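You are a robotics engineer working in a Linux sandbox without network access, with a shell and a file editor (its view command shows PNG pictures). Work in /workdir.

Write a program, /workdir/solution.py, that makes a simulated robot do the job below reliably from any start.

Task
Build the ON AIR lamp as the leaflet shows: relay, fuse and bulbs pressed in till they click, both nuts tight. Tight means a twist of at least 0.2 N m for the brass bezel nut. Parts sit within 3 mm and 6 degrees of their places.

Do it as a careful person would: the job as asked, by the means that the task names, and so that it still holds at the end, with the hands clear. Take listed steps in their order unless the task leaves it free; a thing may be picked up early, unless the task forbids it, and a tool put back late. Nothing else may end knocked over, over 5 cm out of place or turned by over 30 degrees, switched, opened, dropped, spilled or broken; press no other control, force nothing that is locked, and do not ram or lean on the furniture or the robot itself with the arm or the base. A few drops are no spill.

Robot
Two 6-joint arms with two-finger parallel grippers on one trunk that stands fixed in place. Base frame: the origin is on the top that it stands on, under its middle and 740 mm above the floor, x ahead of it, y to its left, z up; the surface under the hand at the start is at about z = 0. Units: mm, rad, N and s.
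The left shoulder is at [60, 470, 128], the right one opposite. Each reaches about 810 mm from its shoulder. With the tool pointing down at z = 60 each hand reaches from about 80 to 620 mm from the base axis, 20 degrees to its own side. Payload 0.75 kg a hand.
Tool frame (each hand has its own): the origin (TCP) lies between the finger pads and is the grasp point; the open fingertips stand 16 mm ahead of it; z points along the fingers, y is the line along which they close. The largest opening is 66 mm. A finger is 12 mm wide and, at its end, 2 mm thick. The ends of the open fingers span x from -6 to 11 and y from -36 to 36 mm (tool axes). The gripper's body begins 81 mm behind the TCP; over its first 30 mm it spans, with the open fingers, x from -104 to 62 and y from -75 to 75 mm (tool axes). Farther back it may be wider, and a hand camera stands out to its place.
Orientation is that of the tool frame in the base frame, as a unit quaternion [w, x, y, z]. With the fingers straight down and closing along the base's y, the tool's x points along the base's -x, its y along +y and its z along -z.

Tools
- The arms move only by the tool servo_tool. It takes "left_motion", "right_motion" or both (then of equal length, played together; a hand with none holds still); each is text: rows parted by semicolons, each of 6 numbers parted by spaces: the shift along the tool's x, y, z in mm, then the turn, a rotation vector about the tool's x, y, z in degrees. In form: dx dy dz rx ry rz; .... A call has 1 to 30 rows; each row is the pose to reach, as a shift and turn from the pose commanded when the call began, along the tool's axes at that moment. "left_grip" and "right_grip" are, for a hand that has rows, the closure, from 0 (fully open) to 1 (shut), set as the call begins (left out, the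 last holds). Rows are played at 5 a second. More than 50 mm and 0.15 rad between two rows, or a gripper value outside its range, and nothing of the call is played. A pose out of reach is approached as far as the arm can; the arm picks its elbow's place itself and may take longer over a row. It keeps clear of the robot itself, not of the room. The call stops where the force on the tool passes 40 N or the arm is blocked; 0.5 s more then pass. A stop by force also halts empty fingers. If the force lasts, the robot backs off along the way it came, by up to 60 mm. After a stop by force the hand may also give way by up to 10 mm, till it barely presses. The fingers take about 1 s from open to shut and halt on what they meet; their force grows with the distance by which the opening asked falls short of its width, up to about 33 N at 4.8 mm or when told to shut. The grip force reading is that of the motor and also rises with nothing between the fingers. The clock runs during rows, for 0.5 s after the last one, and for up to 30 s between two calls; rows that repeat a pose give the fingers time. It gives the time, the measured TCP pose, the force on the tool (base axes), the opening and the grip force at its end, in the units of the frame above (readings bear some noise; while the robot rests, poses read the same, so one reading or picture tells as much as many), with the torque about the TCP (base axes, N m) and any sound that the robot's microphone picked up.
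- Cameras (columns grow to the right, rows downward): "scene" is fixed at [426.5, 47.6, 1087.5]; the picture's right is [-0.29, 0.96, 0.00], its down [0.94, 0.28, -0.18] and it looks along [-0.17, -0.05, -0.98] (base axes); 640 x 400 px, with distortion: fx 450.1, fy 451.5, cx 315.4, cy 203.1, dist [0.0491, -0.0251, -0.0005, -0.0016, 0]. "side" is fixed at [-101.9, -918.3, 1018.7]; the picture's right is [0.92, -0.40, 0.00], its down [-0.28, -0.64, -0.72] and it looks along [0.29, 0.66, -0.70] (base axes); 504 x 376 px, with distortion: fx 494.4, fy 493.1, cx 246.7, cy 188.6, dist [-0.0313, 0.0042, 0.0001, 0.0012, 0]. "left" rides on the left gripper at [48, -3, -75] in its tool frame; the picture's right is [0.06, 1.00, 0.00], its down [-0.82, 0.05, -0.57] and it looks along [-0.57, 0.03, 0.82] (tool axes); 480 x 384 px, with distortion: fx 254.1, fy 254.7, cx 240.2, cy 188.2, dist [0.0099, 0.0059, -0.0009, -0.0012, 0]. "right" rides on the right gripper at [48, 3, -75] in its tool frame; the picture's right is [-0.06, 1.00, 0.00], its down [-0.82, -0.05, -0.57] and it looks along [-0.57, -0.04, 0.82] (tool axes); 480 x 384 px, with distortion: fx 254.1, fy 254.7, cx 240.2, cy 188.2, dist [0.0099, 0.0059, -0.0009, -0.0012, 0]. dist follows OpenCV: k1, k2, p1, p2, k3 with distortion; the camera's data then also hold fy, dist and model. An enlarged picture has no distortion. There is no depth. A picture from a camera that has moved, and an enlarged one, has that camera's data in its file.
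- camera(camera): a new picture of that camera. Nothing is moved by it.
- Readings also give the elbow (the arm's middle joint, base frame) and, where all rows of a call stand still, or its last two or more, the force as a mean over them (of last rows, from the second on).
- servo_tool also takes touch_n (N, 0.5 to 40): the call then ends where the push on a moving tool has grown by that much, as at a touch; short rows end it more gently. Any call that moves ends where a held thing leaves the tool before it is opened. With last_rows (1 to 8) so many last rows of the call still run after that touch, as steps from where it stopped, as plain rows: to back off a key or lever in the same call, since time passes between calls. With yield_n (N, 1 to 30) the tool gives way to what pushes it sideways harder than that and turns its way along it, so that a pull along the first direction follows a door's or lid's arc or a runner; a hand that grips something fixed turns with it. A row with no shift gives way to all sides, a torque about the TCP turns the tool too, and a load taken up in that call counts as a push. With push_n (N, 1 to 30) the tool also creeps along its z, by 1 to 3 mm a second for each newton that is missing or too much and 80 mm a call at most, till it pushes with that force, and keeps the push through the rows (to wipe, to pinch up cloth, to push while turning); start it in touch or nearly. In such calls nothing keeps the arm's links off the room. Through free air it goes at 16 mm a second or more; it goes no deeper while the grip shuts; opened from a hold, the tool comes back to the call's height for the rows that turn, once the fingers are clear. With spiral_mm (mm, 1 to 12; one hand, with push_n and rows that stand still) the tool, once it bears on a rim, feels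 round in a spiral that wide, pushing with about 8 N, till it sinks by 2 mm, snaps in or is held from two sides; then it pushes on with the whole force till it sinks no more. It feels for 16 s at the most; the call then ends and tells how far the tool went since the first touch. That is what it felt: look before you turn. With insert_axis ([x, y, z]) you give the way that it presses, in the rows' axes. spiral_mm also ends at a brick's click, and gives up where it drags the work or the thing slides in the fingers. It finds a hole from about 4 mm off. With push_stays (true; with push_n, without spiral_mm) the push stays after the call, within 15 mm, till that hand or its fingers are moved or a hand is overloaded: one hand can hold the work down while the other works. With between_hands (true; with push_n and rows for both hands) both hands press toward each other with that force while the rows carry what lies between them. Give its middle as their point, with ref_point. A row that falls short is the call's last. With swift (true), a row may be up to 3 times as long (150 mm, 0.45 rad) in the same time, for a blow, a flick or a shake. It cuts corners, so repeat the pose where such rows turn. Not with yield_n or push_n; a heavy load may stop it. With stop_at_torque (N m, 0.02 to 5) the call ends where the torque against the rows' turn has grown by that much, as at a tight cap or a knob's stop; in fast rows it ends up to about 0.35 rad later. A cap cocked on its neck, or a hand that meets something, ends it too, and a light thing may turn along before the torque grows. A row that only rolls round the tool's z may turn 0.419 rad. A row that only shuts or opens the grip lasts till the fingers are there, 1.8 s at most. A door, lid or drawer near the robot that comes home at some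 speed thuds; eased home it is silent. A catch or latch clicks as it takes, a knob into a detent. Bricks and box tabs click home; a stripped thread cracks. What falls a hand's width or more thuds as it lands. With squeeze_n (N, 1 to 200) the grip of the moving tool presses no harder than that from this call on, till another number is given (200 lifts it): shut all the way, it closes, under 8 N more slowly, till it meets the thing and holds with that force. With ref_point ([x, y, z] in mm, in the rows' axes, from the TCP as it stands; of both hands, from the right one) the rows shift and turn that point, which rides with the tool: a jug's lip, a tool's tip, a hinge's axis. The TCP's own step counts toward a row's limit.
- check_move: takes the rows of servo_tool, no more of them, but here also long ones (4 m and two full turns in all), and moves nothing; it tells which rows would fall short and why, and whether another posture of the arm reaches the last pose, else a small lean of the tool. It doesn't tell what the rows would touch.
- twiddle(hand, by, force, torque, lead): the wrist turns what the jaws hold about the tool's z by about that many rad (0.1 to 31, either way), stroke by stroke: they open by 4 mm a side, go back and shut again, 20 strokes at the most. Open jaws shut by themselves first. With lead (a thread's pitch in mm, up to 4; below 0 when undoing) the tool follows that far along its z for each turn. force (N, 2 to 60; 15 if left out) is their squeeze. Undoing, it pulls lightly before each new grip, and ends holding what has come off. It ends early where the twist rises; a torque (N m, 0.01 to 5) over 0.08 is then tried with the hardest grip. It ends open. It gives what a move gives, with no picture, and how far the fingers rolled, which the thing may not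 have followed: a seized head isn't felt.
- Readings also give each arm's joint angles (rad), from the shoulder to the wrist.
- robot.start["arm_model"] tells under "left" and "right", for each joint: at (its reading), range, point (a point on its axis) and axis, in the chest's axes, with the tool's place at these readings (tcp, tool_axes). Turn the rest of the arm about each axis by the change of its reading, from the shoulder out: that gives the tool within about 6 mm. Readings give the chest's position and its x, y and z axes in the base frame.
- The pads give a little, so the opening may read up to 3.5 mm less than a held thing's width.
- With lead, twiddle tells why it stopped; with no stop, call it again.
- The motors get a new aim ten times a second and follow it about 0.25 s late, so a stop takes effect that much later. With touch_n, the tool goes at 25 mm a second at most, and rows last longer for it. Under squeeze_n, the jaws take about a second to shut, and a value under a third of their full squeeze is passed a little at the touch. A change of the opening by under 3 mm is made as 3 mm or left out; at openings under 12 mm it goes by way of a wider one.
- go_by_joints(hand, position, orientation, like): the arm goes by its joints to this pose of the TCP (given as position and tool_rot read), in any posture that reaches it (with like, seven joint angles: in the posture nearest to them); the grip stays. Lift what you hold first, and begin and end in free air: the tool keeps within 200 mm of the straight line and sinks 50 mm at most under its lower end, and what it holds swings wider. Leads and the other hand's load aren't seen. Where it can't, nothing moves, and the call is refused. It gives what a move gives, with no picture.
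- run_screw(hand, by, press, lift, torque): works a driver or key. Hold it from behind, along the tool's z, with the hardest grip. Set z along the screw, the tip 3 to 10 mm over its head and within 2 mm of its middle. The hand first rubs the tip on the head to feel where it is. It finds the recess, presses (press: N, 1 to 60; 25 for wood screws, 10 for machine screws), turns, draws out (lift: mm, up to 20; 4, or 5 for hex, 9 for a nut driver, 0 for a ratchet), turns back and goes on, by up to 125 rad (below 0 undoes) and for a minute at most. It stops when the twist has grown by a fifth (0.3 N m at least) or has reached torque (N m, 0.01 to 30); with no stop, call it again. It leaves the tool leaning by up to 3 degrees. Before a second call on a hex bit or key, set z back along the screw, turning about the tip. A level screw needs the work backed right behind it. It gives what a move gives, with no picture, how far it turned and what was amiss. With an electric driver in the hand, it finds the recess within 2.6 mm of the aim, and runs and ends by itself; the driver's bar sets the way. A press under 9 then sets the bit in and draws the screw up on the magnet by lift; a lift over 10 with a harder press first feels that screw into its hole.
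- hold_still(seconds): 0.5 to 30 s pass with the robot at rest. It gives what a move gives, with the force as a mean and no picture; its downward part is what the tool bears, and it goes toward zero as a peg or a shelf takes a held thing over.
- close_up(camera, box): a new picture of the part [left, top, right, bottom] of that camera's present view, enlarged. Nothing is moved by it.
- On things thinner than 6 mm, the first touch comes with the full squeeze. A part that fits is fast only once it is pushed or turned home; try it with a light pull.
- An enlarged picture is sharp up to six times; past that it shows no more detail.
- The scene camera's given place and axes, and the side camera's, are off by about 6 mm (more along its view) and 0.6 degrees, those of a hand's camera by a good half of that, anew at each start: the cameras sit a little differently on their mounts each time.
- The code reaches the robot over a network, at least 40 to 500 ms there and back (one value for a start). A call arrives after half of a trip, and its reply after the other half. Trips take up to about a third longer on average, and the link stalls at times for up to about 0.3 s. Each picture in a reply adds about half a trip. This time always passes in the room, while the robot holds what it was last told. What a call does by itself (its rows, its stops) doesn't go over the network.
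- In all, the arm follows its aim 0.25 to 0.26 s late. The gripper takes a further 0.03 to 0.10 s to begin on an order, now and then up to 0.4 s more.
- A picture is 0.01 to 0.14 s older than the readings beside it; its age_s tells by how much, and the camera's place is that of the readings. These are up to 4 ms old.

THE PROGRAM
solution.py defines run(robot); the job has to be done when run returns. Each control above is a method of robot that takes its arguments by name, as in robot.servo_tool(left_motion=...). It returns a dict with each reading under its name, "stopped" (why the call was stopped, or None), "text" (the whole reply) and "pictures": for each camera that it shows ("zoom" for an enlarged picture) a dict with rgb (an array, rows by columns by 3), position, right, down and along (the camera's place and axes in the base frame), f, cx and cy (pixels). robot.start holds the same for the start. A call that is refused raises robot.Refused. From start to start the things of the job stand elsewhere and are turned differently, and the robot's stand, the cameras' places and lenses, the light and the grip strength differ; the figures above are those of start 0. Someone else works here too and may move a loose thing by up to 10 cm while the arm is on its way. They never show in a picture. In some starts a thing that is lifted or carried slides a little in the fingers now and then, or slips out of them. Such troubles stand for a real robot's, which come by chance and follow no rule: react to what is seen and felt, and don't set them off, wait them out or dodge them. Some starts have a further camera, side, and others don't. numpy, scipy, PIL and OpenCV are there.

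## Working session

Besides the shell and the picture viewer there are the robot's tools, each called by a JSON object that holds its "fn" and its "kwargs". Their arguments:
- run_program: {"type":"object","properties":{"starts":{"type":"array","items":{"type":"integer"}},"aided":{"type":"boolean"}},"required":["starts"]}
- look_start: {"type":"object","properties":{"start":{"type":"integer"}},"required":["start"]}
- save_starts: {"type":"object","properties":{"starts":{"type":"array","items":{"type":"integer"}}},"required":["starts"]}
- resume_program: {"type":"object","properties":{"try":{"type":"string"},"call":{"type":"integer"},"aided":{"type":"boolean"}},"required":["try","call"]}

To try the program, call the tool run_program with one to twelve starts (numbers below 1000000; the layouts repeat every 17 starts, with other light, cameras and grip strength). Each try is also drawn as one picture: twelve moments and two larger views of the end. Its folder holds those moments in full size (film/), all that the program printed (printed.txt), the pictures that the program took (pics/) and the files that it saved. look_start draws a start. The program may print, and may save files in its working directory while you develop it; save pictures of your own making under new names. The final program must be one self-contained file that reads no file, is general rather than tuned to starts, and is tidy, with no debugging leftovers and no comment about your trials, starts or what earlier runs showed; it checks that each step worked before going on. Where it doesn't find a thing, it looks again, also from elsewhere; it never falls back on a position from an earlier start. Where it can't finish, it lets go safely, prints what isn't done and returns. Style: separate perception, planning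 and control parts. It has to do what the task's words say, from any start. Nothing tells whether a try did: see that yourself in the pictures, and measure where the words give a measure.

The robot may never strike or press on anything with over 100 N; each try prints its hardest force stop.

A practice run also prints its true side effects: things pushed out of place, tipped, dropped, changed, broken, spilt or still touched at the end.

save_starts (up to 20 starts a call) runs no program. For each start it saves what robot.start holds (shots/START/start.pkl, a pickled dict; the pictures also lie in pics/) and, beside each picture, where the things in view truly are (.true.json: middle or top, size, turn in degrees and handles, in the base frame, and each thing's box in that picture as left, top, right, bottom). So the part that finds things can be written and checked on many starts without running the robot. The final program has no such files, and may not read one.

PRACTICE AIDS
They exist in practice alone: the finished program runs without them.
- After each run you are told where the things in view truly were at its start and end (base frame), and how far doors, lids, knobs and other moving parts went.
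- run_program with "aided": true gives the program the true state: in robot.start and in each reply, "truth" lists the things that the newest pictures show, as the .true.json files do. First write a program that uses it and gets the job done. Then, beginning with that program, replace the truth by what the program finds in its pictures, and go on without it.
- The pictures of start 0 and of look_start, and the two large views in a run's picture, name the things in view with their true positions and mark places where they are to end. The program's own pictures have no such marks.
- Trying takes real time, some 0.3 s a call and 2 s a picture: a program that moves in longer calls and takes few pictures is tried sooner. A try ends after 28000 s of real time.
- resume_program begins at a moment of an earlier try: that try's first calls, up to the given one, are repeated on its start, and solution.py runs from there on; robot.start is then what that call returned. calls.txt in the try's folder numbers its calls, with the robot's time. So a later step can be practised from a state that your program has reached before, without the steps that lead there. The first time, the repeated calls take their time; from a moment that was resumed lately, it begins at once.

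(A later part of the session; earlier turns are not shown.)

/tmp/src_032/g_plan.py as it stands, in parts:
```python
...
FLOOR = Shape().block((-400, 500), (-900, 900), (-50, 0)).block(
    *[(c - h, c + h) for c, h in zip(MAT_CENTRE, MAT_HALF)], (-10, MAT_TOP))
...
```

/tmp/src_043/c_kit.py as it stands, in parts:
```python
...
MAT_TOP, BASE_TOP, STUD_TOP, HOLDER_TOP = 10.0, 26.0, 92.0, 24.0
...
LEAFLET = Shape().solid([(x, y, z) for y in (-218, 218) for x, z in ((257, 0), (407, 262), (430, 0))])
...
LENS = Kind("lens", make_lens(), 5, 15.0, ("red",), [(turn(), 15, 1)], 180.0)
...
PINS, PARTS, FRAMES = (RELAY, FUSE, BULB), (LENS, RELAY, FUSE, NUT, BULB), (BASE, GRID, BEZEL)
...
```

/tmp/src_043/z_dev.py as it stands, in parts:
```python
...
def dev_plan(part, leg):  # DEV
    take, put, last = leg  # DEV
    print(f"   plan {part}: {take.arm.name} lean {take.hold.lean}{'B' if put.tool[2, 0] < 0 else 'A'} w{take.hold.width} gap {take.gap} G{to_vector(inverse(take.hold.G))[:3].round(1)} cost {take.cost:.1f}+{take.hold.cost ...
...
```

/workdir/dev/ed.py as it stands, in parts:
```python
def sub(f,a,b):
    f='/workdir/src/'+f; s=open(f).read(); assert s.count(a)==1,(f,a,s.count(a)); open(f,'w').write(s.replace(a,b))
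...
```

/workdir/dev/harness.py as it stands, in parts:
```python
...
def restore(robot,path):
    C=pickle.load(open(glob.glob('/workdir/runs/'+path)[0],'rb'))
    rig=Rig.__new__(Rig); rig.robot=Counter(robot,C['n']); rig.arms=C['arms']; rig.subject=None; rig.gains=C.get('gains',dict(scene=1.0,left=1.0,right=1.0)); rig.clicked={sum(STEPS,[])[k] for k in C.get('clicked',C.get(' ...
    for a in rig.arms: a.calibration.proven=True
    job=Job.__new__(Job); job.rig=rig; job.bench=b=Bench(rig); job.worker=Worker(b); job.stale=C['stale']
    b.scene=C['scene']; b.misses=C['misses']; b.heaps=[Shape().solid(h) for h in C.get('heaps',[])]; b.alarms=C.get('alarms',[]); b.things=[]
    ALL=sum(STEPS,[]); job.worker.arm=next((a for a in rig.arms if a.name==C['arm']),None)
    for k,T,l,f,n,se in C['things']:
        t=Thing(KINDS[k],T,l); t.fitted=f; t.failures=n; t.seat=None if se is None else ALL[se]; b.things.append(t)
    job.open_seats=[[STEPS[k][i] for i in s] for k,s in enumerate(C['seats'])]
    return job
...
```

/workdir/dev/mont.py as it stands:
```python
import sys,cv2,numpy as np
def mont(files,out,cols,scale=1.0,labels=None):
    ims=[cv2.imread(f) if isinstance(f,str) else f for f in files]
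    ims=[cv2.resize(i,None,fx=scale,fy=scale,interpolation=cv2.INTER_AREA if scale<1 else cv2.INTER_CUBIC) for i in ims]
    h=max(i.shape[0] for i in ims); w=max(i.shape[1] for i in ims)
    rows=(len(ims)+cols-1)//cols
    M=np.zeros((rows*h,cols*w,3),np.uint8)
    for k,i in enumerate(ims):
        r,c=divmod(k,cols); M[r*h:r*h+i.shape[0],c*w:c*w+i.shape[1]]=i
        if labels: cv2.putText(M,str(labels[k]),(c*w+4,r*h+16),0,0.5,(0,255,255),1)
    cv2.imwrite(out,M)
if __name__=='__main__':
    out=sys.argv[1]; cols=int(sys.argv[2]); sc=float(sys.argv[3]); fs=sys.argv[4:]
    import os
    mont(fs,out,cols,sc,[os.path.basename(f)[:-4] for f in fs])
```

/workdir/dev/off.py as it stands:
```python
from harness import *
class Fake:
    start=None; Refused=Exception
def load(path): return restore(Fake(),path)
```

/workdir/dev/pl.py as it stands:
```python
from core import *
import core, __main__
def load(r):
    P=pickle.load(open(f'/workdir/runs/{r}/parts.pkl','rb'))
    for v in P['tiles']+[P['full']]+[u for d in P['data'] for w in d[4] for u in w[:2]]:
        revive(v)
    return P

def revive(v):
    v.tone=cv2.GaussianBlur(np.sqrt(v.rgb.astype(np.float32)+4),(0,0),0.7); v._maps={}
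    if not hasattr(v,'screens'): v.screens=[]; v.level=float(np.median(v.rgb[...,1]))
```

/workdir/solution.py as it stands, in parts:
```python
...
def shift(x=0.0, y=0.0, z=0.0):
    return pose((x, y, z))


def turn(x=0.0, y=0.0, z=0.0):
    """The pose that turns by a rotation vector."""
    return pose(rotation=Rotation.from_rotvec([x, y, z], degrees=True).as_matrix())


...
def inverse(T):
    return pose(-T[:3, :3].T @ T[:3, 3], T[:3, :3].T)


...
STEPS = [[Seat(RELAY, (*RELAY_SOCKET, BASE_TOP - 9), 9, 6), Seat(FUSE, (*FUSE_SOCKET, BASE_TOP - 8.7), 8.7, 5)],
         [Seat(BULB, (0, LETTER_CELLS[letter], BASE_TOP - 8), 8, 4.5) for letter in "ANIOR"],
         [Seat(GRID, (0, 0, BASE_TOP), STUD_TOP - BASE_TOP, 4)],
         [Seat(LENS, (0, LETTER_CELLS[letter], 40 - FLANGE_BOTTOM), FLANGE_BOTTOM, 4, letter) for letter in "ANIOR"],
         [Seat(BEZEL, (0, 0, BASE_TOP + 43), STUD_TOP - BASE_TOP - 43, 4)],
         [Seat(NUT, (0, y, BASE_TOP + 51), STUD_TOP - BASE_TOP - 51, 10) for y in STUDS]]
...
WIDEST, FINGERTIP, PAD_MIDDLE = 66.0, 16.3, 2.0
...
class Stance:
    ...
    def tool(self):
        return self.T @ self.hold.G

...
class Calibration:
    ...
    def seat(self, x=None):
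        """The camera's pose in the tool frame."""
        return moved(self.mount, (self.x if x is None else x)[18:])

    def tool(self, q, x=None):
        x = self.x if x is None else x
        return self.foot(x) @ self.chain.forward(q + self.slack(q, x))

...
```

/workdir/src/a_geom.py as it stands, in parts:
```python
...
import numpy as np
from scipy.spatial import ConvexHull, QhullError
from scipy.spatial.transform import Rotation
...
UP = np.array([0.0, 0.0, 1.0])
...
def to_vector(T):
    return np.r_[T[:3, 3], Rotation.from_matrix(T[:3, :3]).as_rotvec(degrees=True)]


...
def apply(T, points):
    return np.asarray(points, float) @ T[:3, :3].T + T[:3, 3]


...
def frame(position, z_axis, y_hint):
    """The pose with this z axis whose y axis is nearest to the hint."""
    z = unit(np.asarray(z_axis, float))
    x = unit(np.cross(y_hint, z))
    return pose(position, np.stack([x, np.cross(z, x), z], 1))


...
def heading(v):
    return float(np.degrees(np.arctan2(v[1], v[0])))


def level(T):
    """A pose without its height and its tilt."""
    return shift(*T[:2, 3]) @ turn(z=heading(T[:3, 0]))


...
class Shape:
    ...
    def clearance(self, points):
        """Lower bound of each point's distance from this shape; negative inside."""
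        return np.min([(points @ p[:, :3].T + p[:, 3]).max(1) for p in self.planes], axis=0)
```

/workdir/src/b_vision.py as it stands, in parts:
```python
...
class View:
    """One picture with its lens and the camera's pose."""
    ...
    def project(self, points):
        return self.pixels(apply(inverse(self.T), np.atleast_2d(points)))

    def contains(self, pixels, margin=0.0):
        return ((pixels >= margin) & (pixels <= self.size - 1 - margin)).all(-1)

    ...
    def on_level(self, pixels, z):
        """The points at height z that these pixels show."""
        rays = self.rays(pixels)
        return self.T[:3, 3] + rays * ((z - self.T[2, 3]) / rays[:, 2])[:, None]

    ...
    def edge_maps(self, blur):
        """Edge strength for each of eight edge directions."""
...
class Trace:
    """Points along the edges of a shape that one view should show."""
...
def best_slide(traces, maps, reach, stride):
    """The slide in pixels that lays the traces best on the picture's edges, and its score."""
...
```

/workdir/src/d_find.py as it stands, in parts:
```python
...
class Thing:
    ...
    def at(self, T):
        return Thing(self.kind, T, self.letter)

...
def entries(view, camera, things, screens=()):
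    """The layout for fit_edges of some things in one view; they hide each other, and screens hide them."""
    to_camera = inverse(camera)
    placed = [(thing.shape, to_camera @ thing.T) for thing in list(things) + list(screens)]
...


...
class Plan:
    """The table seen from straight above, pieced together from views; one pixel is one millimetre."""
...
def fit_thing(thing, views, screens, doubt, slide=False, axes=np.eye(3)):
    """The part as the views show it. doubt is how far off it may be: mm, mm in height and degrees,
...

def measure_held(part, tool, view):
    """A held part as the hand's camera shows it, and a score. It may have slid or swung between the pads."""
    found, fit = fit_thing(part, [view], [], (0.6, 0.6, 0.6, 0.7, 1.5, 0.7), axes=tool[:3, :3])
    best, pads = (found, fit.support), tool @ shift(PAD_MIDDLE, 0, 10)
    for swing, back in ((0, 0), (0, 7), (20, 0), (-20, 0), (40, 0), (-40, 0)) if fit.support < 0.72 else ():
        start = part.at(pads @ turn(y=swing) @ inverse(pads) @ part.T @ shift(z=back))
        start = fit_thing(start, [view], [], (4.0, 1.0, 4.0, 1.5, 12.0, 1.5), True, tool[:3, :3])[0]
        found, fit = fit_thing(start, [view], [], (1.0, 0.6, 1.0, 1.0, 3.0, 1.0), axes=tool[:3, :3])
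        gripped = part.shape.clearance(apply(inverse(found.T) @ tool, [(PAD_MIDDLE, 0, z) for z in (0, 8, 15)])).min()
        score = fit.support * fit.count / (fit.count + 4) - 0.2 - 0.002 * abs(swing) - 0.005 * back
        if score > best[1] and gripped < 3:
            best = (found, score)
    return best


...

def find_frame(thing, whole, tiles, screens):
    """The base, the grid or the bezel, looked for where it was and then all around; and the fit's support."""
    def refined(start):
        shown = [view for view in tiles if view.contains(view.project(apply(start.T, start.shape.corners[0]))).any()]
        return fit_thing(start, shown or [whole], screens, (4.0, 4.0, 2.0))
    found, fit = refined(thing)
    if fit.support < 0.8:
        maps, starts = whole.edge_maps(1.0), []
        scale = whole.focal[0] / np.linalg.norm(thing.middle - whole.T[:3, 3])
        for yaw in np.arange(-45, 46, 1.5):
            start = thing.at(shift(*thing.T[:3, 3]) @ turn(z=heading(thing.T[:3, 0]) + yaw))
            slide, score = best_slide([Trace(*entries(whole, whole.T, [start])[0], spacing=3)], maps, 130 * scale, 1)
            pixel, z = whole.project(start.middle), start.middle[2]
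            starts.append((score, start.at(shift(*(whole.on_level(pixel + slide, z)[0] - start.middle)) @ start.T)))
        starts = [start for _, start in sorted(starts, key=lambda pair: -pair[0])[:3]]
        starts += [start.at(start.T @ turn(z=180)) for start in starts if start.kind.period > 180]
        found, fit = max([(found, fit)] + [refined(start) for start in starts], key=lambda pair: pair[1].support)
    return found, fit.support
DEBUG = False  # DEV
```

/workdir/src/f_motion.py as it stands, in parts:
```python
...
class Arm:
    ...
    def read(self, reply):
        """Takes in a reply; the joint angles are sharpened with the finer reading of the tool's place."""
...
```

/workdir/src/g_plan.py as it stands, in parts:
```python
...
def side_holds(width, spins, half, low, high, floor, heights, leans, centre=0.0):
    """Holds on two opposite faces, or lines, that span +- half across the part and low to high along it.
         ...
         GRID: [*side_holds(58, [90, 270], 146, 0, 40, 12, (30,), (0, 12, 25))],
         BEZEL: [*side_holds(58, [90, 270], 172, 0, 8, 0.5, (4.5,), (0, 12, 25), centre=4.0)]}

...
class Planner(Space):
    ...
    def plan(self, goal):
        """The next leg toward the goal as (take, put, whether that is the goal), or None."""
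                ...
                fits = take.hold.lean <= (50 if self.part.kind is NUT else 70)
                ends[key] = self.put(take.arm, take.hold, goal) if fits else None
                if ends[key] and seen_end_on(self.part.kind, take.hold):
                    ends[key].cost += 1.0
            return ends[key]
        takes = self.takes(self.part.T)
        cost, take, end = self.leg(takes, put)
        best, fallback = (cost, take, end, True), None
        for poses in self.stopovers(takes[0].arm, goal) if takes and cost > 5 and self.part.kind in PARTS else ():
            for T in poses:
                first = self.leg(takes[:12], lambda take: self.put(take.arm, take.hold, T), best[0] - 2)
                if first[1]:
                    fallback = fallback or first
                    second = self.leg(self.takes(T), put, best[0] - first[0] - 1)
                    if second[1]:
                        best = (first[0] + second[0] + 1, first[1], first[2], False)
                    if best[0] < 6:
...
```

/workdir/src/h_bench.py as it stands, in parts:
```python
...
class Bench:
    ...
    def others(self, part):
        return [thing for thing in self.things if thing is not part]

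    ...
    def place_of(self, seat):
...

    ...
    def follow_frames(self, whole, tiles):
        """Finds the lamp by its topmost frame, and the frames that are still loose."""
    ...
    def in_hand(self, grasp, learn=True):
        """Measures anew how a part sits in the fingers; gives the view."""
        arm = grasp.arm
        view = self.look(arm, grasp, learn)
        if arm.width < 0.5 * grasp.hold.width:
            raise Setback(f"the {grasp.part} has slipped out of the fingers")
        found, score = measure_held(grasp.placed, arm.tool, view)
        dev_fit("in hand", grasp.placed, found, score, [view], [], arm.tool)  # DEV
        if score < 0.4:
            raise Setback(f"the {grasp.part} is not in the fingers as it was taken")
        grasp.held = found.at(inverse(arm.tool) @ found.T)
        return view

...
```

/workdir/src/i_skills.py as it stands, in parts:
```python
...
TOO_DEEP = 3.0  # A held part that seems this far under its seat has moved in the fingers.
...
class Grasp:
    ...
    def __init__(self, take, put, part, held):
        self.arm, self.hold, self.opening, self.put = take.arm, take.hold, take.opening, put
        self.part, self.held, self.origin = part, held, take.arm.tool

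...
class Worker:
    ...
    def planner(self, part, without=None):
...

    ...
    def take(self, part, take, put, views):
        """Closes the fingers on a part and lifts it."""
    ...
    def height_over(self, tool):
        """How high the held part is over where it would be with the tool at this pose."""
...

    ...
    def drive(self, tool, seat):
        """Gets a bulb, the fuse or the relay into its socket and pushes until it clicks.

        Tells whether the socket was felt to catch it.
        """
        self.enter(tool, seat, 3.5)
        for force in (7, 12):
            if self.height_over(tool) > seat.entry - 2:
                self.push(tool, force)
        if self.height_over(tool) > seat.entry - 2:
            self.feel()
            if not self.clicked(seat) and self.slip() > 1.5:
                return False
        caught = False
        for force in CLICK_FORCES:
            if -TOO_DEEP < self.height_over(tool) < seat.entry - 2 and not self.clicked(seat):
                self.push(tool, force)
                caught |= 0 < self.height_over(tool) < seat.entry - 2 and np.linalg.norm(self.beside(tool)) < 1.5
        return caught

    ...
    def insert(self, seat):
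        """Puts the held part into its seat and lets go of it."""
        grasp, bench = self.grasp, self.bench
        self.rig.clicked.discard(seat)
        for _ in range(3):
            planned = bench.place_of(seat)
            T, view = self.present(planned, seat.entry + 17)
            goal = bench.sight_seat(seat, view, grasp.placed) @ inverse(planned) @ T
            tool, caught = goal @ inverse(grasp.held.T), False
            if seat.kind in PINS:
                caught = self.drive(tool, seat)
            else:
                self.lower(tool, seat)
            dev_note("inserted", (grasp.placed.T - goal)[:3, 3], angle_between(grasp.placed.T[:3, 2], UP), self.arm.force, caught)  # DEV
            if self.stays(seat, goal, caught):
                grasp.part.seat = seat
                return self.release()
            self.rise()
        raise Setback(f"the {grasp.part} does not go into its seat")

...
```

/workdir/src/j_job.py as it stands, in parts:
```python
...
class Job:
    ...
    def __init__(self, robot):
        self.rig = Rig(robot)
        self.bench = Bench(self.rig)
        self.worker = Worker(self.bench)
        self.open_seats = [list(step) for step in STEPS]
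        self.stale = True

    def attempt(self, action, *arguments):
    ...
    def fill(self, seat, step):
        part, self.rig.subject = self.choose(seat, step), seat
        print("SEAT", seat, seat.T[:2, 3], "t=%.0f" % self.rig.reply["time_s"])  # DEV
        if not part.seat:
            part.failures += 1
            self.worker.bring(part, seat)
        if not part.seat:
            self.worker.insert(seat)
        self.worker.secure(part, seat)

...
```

```bash
cd /workdir; cp -r src /tmp/src_046; cp solution.py /tmp/sol_046.py; python - <<'E'
import sys; sys.path.insert(0,'dev')
from ed import *
sub('d_find.py','''def measure_held(part, tool, view):
    """A held part as the hand's camera shows it, and a score. It may have slid or swung between the pads."""
    found, fit = fit_thing(part, [view], [], (0.6, 0.6, 0.6, 0.7, 1.5, 0.7), axes=tool[:3, :3])
    best, pads = (found, fit.support), tool @ shift(PAD_MIDDLE, 0, 10)
    for swing, back in ((0, 0), (0, 7), (20, 0), (-20, 0), (40, 0), (-40, 0)) if fit.support < 0.72 else ():
        start = part.at(pads @ turn(y=swing) @ inverse(pads) @ part.T @ shift(z=back))
        start = fit_thing(start, [view], [], (4.0, 1.0, 4.0, 1.5, 12.0, 1.5), True, tool[:3, :3])[0]
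        found, fit = fit_thing(start, [view], [], (1.0, 0.6, 1.0, 1.0, 3.0, 1.0), axes=tool[:3, :3])
''','''def measure_held(part, tool, view, touched):
    """A held part as the hand's camera shows it, and a score.

    It may have slid between the pads; if it has touched anything, it may also have been pushed back or swung round.
    """
    found, fit = fit_thing(part, [view], [], (0.6, 0.6, 0.6, 0.7, 1.5, 0.7), axes=tool[:3, :3])
    best, pads = (found, fit.support), tool @ shift(PAD_MIDDLE, 0, 10)
    shoves, play = ([(0, 7), (20, 0), (-20, 0), (40, 0), (-40, 0)], 12.0) if touched else ([], 2.0)
    for swing, back in [(0, 0)] + shoves if fit.support < 0.72 else ():
        start = part.at(pads @ turn(y=swing) @ inverse(pads) @ part.T @ shift(z=back))
        start = fit_thing(start, [view], [], (4.0, 1.0, 4.0, 1.5, play, 1.5), True, tool[:3, :3])[0]
        found, fit = fit_thing(start, [view], [], (1.0, 0.6, 1.0, 1.0, min(play, 3.0), 1.0), axes=tool[:3, :3])
''')
sub('h_bench.py','measure_held(grasp.placed, arm.tool, view)','measure_held(grasp.placed, arm.tool, view, grasp.touched)')
sub('i_skills.py','self.part, self.held, self.origin = part, held, take.arm.tool','self.part, self.held, self.origin, self.touched = part, held, take.arm.tool, False')
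sub('i_skills.py','''            tool, caught = goal @ inverse(grasp.held.T), False
''','''            tool, caught, grasp.touched = goal @ inverse(grasp.held.T), False, True
''')
sub('i_skills.py','if -TOO_DEEP < self.height_over(tool) < seat.entry - 2 and not','if -1.0 < self.height_over(tool) < seat.entry - 2 and not')
sub('j_job.py','''        self.open_seats = [list(step) for step in STEPS]
''','''        self.open_seats = [list(step) for step in STEPS]
        self.manners = {seat: [] for step in STEPS for seat in step}
''')
sub('j_job.py','''            part.failures += 1
''','''            part.failures, part.tried = part.failures + 1, self.manners[seat]
''')
E
sed -i "s/job.open_seats=\[\[STEPS/job.manners={s:[] for s in ALL}; job.open_seats=[[STEPS/" dev/harness.py; python dev/build.py dev; cat dev/core.py | head -20; cat dev/build.py
```

```text
import sys,glob,pickle,os,time; sys.path.insert(0,'/workdir/dev')
for _f in sorted(glob.glob('/workdir/src/*.py')): exec(compile(open(_f).read(),_f,'exec'))
np.set_printoptions(precision=2,suppress=True,linewidth=170)
def draw(entries,scale=1,gamma=False):
    out={}
    for e in entries:
        v=e[0]; rgb=(np.sqrt(v.rgb/255.)*255).astype(np.uint8) if gamma else v.rgb
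        im=out.setdefault(id(v),cv2.resize(rgb,None,fx=scale,fy=scale,interpolation=cv2.INTER_CUBIC))
        t=Trace(*e,spacing=6/scale)
        for u,w in (t.pixels+0.5)*scale-0.5:
            cv2.circle(im,(int(round(u*16)),int(round(w*16))),10,(255,0,255),-1,cv2.LINE_AA,4)
    return [np.ascontiguousarray(i[:,:,::-1]) for i in out.values()]
from mont import mont
import sys
ORDER='a_geom c_kit b_vision d_find h_bench g_plan e_arm f_motion i_skills j_job'.split()
if len(sys.argv)>1 and sys.argv[1]=='dev':
    open('/workdir/solution.py','w').write("import sys; sys.path.insert(0,'/workdir/dev')\nfrom harness import *\ndef run(robot):\n    whole(robot)\n")
else:
    import re
    s=''.join(l for f in ORDER for l in open(f'/workdir/src/{f}.py') if not l.rstrip().endswith('# DEV'))
    s=re.sub(r'\n{4,}','\n\n\n',s).rstrip()+'\n'
    open(sys.argv[1] if len(sys.argv)>1 else '/workdir/solution.py','w').write(s); print(s.count('\n'),'lines')
```

View /workdir/runs/046_start2016/film.png

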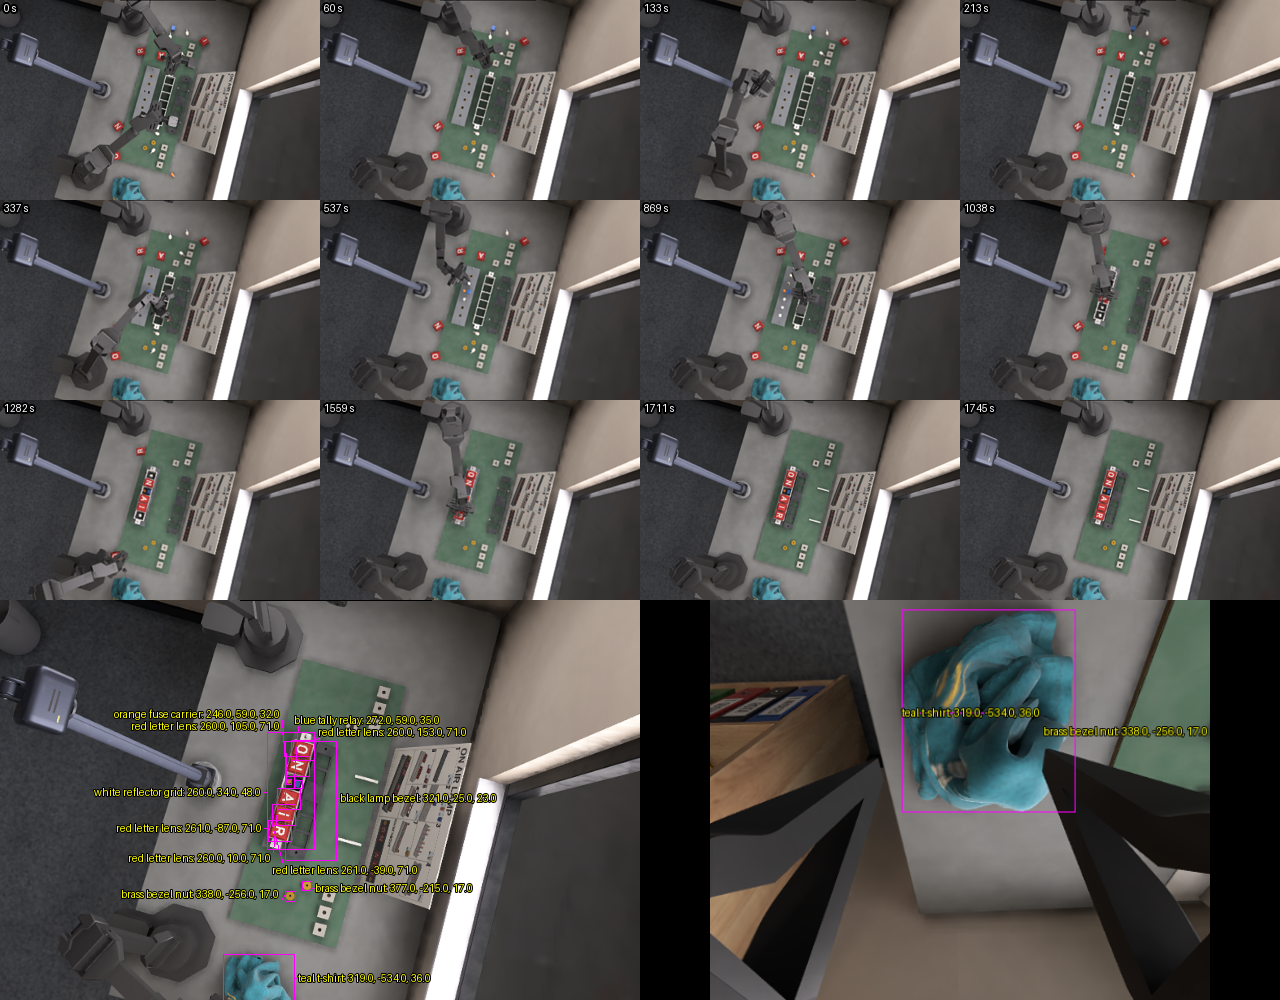

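```bash
cd /workdir; sed -n 748,780p runs/046_start2016/calls.txt | cut -c1-150; ls runs/046_start2016/pics | tail -90 | grep png | tr '\n' ' '; cat dev/sv.py | head -40
```

```text
748 1622.0 s servo_tool
749 1624.1 s servo_tool
750 1625.5 s hold_still
751 1625.8 s camera
752 1629.8 s servo_tool
753 1630.8 s go_by_joints
754 1632.2 s hold_still
755 1633.9 s servo_tool
756 1636.0 s servo_tool
757 1642.9 s servo_tool
758 1643.3 s camera
759 1643.8 s close_up
760 1644.4 s close_up
761 1644.9 s close_up
762 1645.4 s close_up
763 1646.0 s close_up
764 1646.5 s close_up
765 1655.2 s servo_tool
766 1657.7 s servo_tool
767 1659.1 s hold_still
768 1659.4 s camera
769 1666.1 s servo_tool
770 1667.5 s hold_still
771 1667.8 s camera
772 1676.4 s servo_tool
773 1682.2 s servo_tool
774 1683.6 s hold_still
775 1684.0 s camera
776 1688.4 s hold_still
777 1689.9 s servo_tool
778 1696.9 s servo_tool
779 1701.2 s servo_tool
780 1701.5 s camera
817_scene.png 818_zoom.png 819_zoom.png 820_zoom.png 821_zoom.png 822_zoom.png 823_zoom.png 827_left.png 830_left.png 834_left.png 839_scene.png 840_zoom.png 841_zoom.png 842_zoom.png 843_zoom.png 844_zoom.png 845_zoom.png 848_scene.png 849_zoom.png 850_zoom.png 851_zoom.png 852_zoom.png 853_zoom.png 854_zoom.png 857_scene.png 858_zoom.png 859_zoom.png 860_zoom.png 861_zoom.png 862_zoom.png 863_zoom.png 866_scene.png 867_zoom.png 868_zoom.png 869_zoom.png 870_zoom.png 871_zoom.png 872_zoom.png 875_scene.png 876_zoom.png 877_zoom.png 878_zoom.png 879_zoom.png 880_zoom.png 881_zoom.png from pl import *
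def surveys():
    out={}
    for r in sorted(glob.glob('/workdir/runs/01[45]_*')):
        P=load(os.path.basename(r)); out[int(r.split('start')[1])]=P
    things=[Thing('board',BOARD,np.eye(4)),Thing('grid',GRID,shift(110,0,10)),Thing('bezel',BEZEL,shift(203,0,18))]
    for r in ('005_start1','005_start4','005_start7','005_start13','006_start2','006_start6'):
        S=pickle.load(open(f'/workdir/runs/{r}/survey.pkl','rb')); full=View(S['scene']); tiles=[View(p) for p in S['tiles']]
        W=find_board(full,things); cam,f=fit_camera(tiles,inverse(W)@full.given,things,(),[10,10,10,1,1,1],(12,8,5,4,3,2),pivot=(90,0,20))
        for v in tiles+[full]: v.T=cam
        t=S['truth']; out[int(r.split('start')[1])]=dict(full=full,tiles=tiles,truth=t['things'] if isinstance(t,dict) else t,y0=S['y0'])
    for P in out.values():
        P.pop('data',0); P.pop('trails',0); P.pop('cal',0)
        for v in P['tiles']+[P['full']]: v.tone=None
    return dict(sorted(out.items(),key=lambda e:e[0]%17))
def all_surveys():
    f='/workdir/dev/surveys.pkl'
    if not os.path.exists(f): pickle.dump(surveys(),open(f,'wb'))
    for s,P in pickle.load(open(f,'rb')).items():
        for v in P['tiles']+[P['full']]: revive(v)
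        yield s,P
        for v in P['tiles']+[P['full']]: v.tone=None; v._maps={}
if __name__=='__main__':
    ims=[];lab=[]
    for s,P in all_surveys():
        ims.append(Plan(P['tiles'],(-150,-520),(320,520)).rgb[::-1,::-1,::-1]); lab.append(s)
    mont(ims[:9],'view/a.png',3,0.62,lab[:9]); mont(ims[9:],'view/b.png',3,0.62,lab[9:])
```

```bash
cd /workdir; cat > dev/drop1.py <<'E'
from off import *
import json
from PIL import Image
def pic(run,n,gains):
    f=glob.glob(f'/workdir/runs/{run}/pics/{n:03d}_*.png')[0]; d=json.load(open(f[:-4]+'.json')); d['rgb']=np.array(Image.open(f).convert('RGB')); d['gains']=gains; return d
def case(run='046_start2016',ck=756,first=817):
    job=load(f'{run}/ck{ck:04d}.pkl'); b=job.bench; g=job.rig.gains['scene']
    whole=View(pic(run,first,g),b.scene); tiles=[View(pic(run,first+k,g),b.scene) for k in range(1,7)]
    return job,whole,tiles
if __name__=='__main__':
    job,whole,tiles=case()
    p=Plan(tiles,(-80,-220),(260,220)); im=cv2.resize(p.rgb[::-1,::-1,::-1],None,fx=2.5,fy=2.5,interpolation=cv2.INTER_CUBIC)
    cv2.imwrite('/tmp/p.png',im)
E
cat runs/046_start2016/pics/818_zoom.json; cd dev; python drop1.py; cd ..; python dev/mont.py /tmp/m.png 3 1 runs/046_start2016/pics/827_left.png runs/046_start2016/pics/830_left.png runs/046_start2016/pics/834_left.png
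```

```text
{"position": [378.0, -120.9, 1508.6], "right": [0.9602, 0.2792, 0.0], "down": [0.2778, -0.9555, -0.0988], "along": [-0.0276, 0.0949, -0.9951], "f": 1530.4, "cx": 219.7, "cy": 578.5, "age_s": 0.084}
```

View /tmp/p.png

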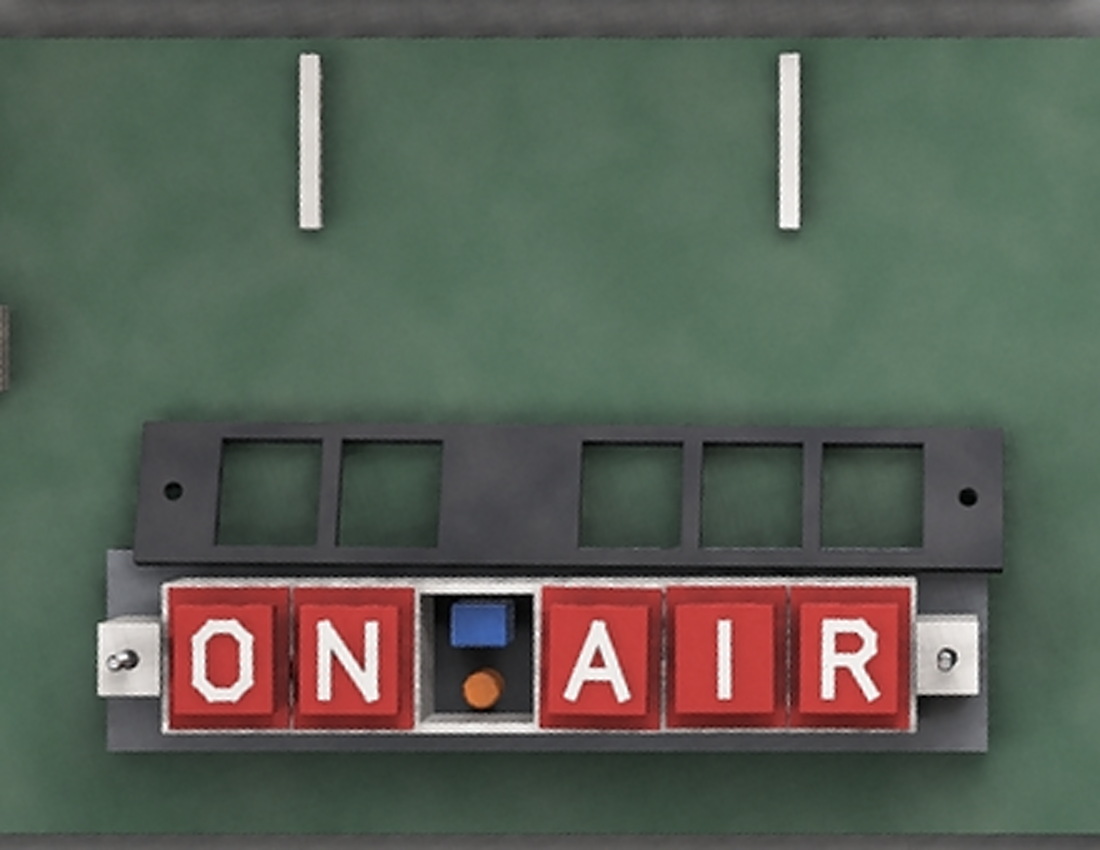

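View /tmp/m.png

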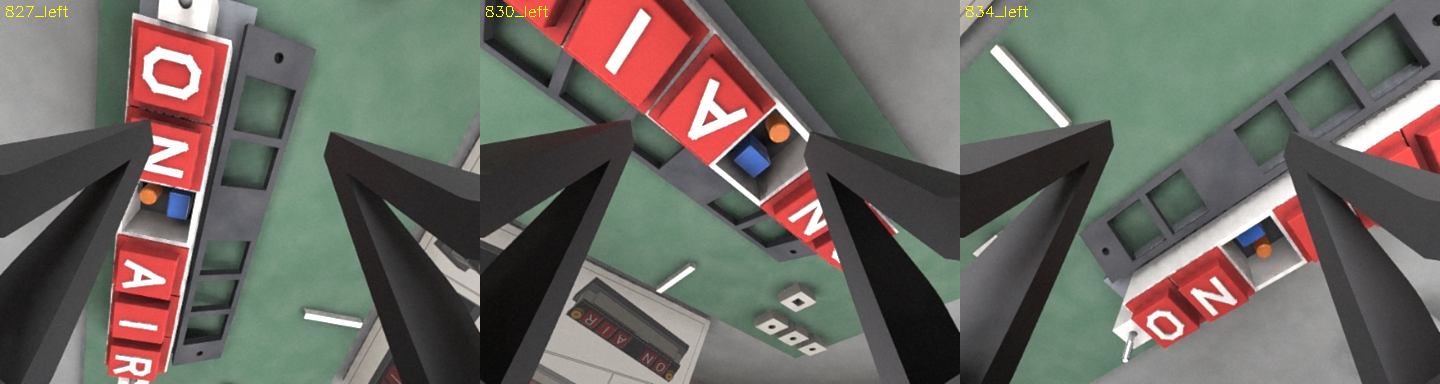

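```bash
cd /workdir; python - <<'E'
import sys; sys.path.insert(0,'dev')
from ed import *
s=open('src/d_find.py').read()
a=s.index('def find_frame('); b=s.index('DEBUG = False')
s=s[:a]+'''def at_rest(thing, others):
    """A frame as it would lie after a fall onto the other things."""
    T, (half_x, half_y, _) = level(thing.T), thing.shape.corners[0].max(0)
    spots = np.array(list(itertools.product(np.linspace(-half_x, half_x, 11), np.linspace(-half_y, half_y, 45), [1])))
    points, tops = apply(T, spots), np.zeros(len(spots))
    solids = [(FLOOR, np.eye(4))] + [(other.shape, inverse(other.T)) for other in others]
    for z, (shape, to_shape) in itertools.product(np.arange(2, STUD_TOP, 2), solids):
        tops[shape.clearance(apply(to_shape, points + (z - 2) * UP)) < 0] = z
    a, b, z = linprog((0, 0, 1), -spots, -tops, bounds=(None, None)).x
    return thing.at(T @ frame((0, 0, z), (-a, -b, 1), (0, 1, 0)))


def frame_candidates(thing, view, maps):
    """The level poses, all around where a frame was, that lay its edges best on these edge maps of a view."""
    reach = (130 if thing.fitted else 240) * view.focal[0] / np.linalg.norm(thing.middle - view.T[:3, 3])
    options = []
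    for yaw in np.arange(-45, 46, 1.5):
        start = thing.at(shift(*thing.T[:3, 3]) @ turn(z=heading(thing.T[:3, 0]) + yaw))
        slide, score = best_slide([Trace(*entries(view, view.T, [start])[0], spacing=3)], maps, reach, 1)
        middle = view.on_level(view.project(start.middle) + slide, start.middle[2])[0]
        options.append((score, start.at(shift(*(middle - start.middle)) @ start.T)))
    starts = [start for _, start in sorted(options, key=lambda pair: -pair[0])[:3]]
    return starts + [start.at(start.T @ turn(z=180)) for start in starts if start.kind.period > 180]


def find_frame(thing, whole, tiles, screens):
    """The base, the grid or the bezel, looked for where it was and then all around; and the fit's support."""
    def refined(start):
        shown = [view for view in tiles if view.contains(view.project(apply(start.T, start.shape.corners[0]))).any()]
        return fit_thing(start, shown or [whole], screens, (4.0, 4.0, 2.0))
    found, fit = refined(thing)
    if fit.support < 0.8:
        starts = frame_candidates(thing, whole, whole.edge_maps(1.0))
        if not thing.fitted:
            # The cells of the lamp are much like a loose frame's, so the search is made again without them.
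            rest = np.ones(whole.rgb.shape[:2], np.uint8)
            corners = [apply(other.T, np.vstack(other.shape.corners)) for other in screens if other.fitted]
            cv2.fillConvexPoly(rest, cv2.convexHull(whole.project(np.vstack(corners)).astype(np.int32)), 0)
            starts += frame_candidates(thing, whole, whole.edge_maps(1.0) * rest)
            starts = [at_rest(start, screens) for start in starts]
        found, fit = max([(found, fit)] + [refined(start) for start in starts], key=lambda pair: pair[1].support)
    return found, fit.support
'''+s[b:]
open('src/d_find.py','w').write(s)
sub('a_geom.py','from scipy.spatial import','from scipy.optimize import linprog\nfrom scipy.spatial import')
sub('g_plan.py','''(0, 12, 25), centre=4.0)]}''','''(0, 12, 25), centre=4.0),
                 *side_holds(55.2, [0, 180], 20, 0, 8, 0.5, (4.5,), (0, 12, 25), centre=24.0)]}''')
sub('g_plan.py','if takes and cost > 5 and self.part.kind in PARTS else ()','if takes and cost > 5 else ()')
E
cat > dev/drop2.py <<'E'
from drop1 import *
job,whole,tiles=case(); b=job.bench
t=time.time(); b.follow_frames(whole,tiles); print(time.time()-t)
z=b.things[3]; print(to_vector(z.T), z.middle)
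seat=job.open_seats[4][0]; t=time.time()
leg=job.worker.planner(z).plan(b.place_of(seat)); print(time.time()-t); dev_plan(z,leg)
E
cd dev; python drop2.py
```

```text
      frame grid 0.84 [ 0.67 -0.91  1.37  0.08  0.02  0.3 ]
      frame bezel 0.66 [-207.66    0.59   61.16   -0.39   -3.25  179.77]
2.426980495452881
[ -4.61   0.31  79.32  -0.28  -3.33 179.75] [-4.63  0.16 83.32]
0.150587797164917
   plan bezel: left lean 0A w58 gap 7 G[-2.  0. 18.] cost 0.2+0.9+0.0 
```

```bash
cd /workdir; cat > dev/drop3.py <<'E'
from drop1 import *
job,whole,tiles=case(); b=job.bench; z=b.things[3]
screens=[o for o in b.others(z) if o.kind is LENS and o.fitted or o.kind not in PARTS]
rest = np.ones(whole.rgb.shape[:2], np.uint8)
corners = [apply(other.T, np.vstack(other.shape.corners)) for other in screens if other.fitted]
cv2.fillConvexPoly(rest, cv2.convexHull(whole.project(np.vstack(corners)).astype(np.int32)), 0)
def refined(start,d=(4.0,4.0,2.0)):
    shown = [view for view in tiles if view.contains(view.project(apply(start.T, start.shape.corners[0]))).any()]
    return fit_thing(start, shown or [whole], screens, d)
for maps in (whole.edge_maps(1.0), whole.edge_maps(1.0)*rest):
    for s in frame_candidates(z,whole,maps):
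        r=at_rest(s,screens); f,fit=refined(r); print(to_vector(s.T)[[0,1,5]],to_vector(r.T),to_vector(f.T),round(fit.support,2),fit.count)
r=at_rest(z.at(shift(61,-10,10)),screens); f,fit=refined(r); print(to_vector(r.T),to_vector(f.T),fit.support,fit.count)
E
cd dev; python drop3.py
```

```text
[-6.14  5.98 -1.52] [-6.14  5.98 84.32 -1.98  0.03 -1.52] [-6.11  6.25 83.58 -2.76  0.24 -1.29] 0.45 1137
[-5.34  3.13 -0.02] [-5.34  3.13 84.74  1.93 -0.   -0.02] [-4.6   0.37 79.54  2.24 -0.21 -0.23] 0.66 1145
[-5.34  3.13 -3.02] [-5.34  3.13 80.    0.    0.   -3.02] [-5.02  0.27 77.74 -0.53  0.05 -3.06] 0.55 1084
[ -6.14   5.98 178.48] [ -6.14   5.98  84.32   0.04   3.08 178.46] [ -6.     6.17  83.28  -0.14   4.41 178.72] 0.47 1133
[ -5.34   3.13 179.98] [ -5.34   3.13  84.74  -0.    -3.03 179.96] [ -4.61   0.31  79.32  -0.28  -3.33 179.75] 0.66 1139
[ -5.34   3.13 176.98] [ -5.34   3.13  80.     0.     0.   176.98] [ -5.23   0.35  78.24   0.16   0.4  176.95] 0.56 1074
[303.61  55.04  -0.02] [303.61  55.04   0.     0.     0.    -0.02] [304.81  54.95   0.41   0.45  -0.16  -0.53] 0.45 954
[292.78  15.47  -7.52] [292.78  15.47   5.     0.64   9.77  -7.5 ] [292.84  14.62   4.97   0.69  10.1   -7.27] 0.46 1059
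[301.53  51.42  -1.52] [301.53  51.42   0.     0.     0.    -1.52] [301.8   51.35   0.24   0.26   0.33  -2.21] 0.46 975
[303.61  55.04 179.98] [303.61  55.04   0.     0.     0.   179.98] [304.65  55.22   0.43  -0.29  -0.62 179.54] 0.45 954
[292.78  15.47 172.48] [292.78  15.47   5.    14.71  -0.97 171.88] [293.14  14.64   5.01  14.72  -1.3  172.17] 0.47 1019
[301.53  51.42 178.48] [301.53  51.42   0.     0.     0.   178.48] [301.98  51.34   0.46   0.25  -0.62 177.81] 0.46 977
[ 61.   -10.    18.89   0.    17.04   0.  ] [59.6  -9.45 18.59 -0.02 18.27 -0.47] 0.9229249011857708 1012
```

```bash
cd /workdir; python - <<'E'
import sys; sys.path.insert(0,'dev')
from ed import *
sub('d_find.py','''            # The cells of the lamp are much like a loose frame's, so the search is made again without them.
            rest = np.ones(whole.rgb.shape[:2], np.uint8)
            corners = [apply(other.T, np.vstack(other.shape.corners)) for other in screens if other.fitted]
            cv2.fillConvexPoly(rest, cv2.convexHull(whole.project(np.vstack(corners)).astype(np.int32)), 0)
''','''            # The lamp's cells and the leaflet's drawings are much like a frame, so it is also sought without them.
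            lamp = np.vstack([apply(other.T, np.vstack(other.shape.corners)) for other in screens if other.fitted])
            rest = np.ones(whole.rgb.shape[:2], np.uint8)
            for corners in (lamp, LEAFLET.corners[0]):
                cv2.fillConvexPoly(rest, cv2.convexHull(whole.project(corners).astype(np.int32)), 0)
''')
E
cd dev; python drop2.py; grep -h "frame bezel\|frame grid" ../runs/04[0-6]_*/printed.txt | sed 's/^ck [0-9]* *//' | awk '{print $2, $3}' | sort | awk '{k=$1; v[k]=v[k]" "$2} END {for(k in v) print k, substr(v[k],1,400)}'
```

```text
      frame grid 0.84 [ 0.67 -0.91  1.37  0.08  0.02  0.3 ]
      frame bezel 0.66 [-207.66    0.59   61.16   -0.39   -3.25  179.77]
3.048264503479004
[ -4.61   0.31  79.32  -0.28  -3.33 179.75] [-4.63  0.16 83.32]
0.23702621459960938
   plan bezel: left lean 0A w58 gap 7 G[-2.  0. 18.] cost 0.2+0.9+0.0 
grid  0.84 0.84 0.84 0.84 0.84 0.84 0.88 0.88 0.9 0.92 0.92 0.95 0.98 0.98 0.98 0.98 0.98 0.98 0.98 0.98 0.98 0.98 0.98 0.98 0.98 0.98 0.98 0.98 0.98 0.98 0.99 0.99 0.99 0.99 0.99 0.99 0.99 0.99 0.99 0.99 0.99 0.99 0.99 1.0 1.0 1.0 1.0 1.0 1.0 1.0 1.0 1.0 1.0 1.0 1.0 1.0 1.0 1.0 1.0 1.0 1.0 1.0 1.0 1.0 1.0 1.0 1.0 1.0 1.0 1.0 1.0 1.0 1.0 1.0 1.0 1.0 1.0
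bezel  0.51 0.56 0.6 0.81 0.83 0.85 0.94 0.94 0.95 0.96 0.96 0.96 0.96 0.96 0.96 0.96 0.96 0.96 0.96 0.96 0.96 0.96 0.96 0.96 0.97 0.97 0.97 0.97 0.97 0.97 0.97 0.97 0.97 0.97 0.97 0.97 0.97 0.97 0.98 0.98 0.98 0.98 0.98 0.98 0.98 0.98 0.98 0.99 0.99 0.99 0.99 0.99 0.99 0.99 0.99 0.99 0.99 0.99 0.99 0.99 0.99 0.99 0.99 0.99 0.99 0.99 0.99 0.99 0.99 0.99 0.99 0.99 0.99 0.99 0.99 0.99 0.99 0.99 0.99
```

```bash
cd /workdir; python - <<'E'
s=open('dev/drop3.py').read()
s=s.replace("def refined","cv2.fillConvexPoly(rest, cv2.convexHull(whole.project(LEAFLET.corners[0]).astype(np.int32)), 0)\ndef refined")
s+='''
from core import draw
m=whole.edge_maps(1.0).max(0)*rest; cv2.imwrite('/tmp/p.png',np.hstack([cv2.resize(whole.rgb[:,:,::-1],None,fx=1.5,fy=1.5),cv2.resize(np.dstack([np.clip(m*600,0,255).astype(np.uint8)]*3),None,fx=1.5,fy=1.5)]))
for st in (z.at(shift(60,-10,18)),f,z.at(shift(60,-10,18)@turn(z=-0.5))):
  print(best_slide([Trace(*entries(whole, whole.T, [st])[0], spacing=3)], whole.edge_maps(1.0)*rest, 4, 1), best_slide([Trace(*entries(whole, whole.T, [st])[0], spacing=3)], whole.edge_maps(1.0)*rest, 80, 1))
'''
open('dev/drop3.py','w').write(s)
E
cd dev; python drop3.py
```

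```text
[-6.14  5.98 -1.52] [-6.14  5.98 84.32 -1.98  0.03 -1.52] [-6.11  6.25 83.58 -2.76  0.24 -1.29] 0.45 1137
[-5.34  3.13 -0.02] [-5.34  3.13 84.74  1.93 -0.   -0.02] [-4.6   0.37 79.54  2.24 -0.21 -0.23] 0.66 1145
[-5.34  3.13 -3.02] [-5.34  3.13 80.    0.    0.   -3.02] [-5.02  0.27 77.74 -0.53  0.05 -3.06] 0.55 1084
[ -6.14   5.98 178.48] [ -6.14   5.98  84.32   0.04   3.08 178.46] [ -6.     6.17  83.28  -0.14   4.41 178.72] 0.47 1133
[ -5.34   3.13 179.98] [ -5.34   3.13  84.74  -0.    -3.03 179.96] [ -4.61   0.31  79.32  -0.28  -3.33 179.75] 0.66 1139
[ -5.34   3.13 176.98] [ -5.34   3.13  80.     0.     0.   176.98] [ -5.23   0.35  78.24   0.16   0.4  176.95] 0.56 1074
[ 491.7  -165.44   -0.02] [ 491.7  -165.44    0.      0.      0.     -0.02] [ 493.83 -166.4    -0.55    0.42    2.36    0.17] 0.29 1170
[ 491.7  -165.44    1.48] [ 491.7  -165.44    0.      0.      0.      1.48] [ 493.8  -166.42   -0.47    0.8     2.22    0.28] 0.29 1174
[ 491.7  -165.44   -1.52] [ 491.7  -165.44    0.      0.      0.     -1.52] [ 493.84 -166.4    -0.6     0.05    2.42    0.06] 0.29 1170
[ 491.7  -165.44  179.98] [ 491.7  -165.44    0.      0.      0.    179.98] [ 493.84 -165.64   -0.61   -3.55    0.59 -179.81] 0.28 1170
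[ 491.7  -165.44 -178.52] [ 491.7  -165.44    0.     -0.     -0.   -178.52] [ 493.82 -165.62   -0.53   -3.53    1.14 -179.7 ] 0.28 1172
[ 491.7  -165.44  178.48] [ 491.7  -165.44    0.      0.      0.    178.48] [ 493.84 -165.2    -0.6    -3.68   -0.05 -179.92] 0.29 1170
[ 61.   -10.    18.89   0.    17.04   0.  ] [59.6  -9.45 18.59 -0.02 18.27 -0.47] 0.9229249011857708 1012
(array([1, 0]), 0.23989802598953247) (array([1, 0]), 0.23989802598953247)
(array([0, 0]), 0.21750005086263022) (array([-59,  62]), 0.2463085125019024)
(array([1, 0]), 0.24481284618377686) (array([1, 0]), 0.24481284618377686)
```

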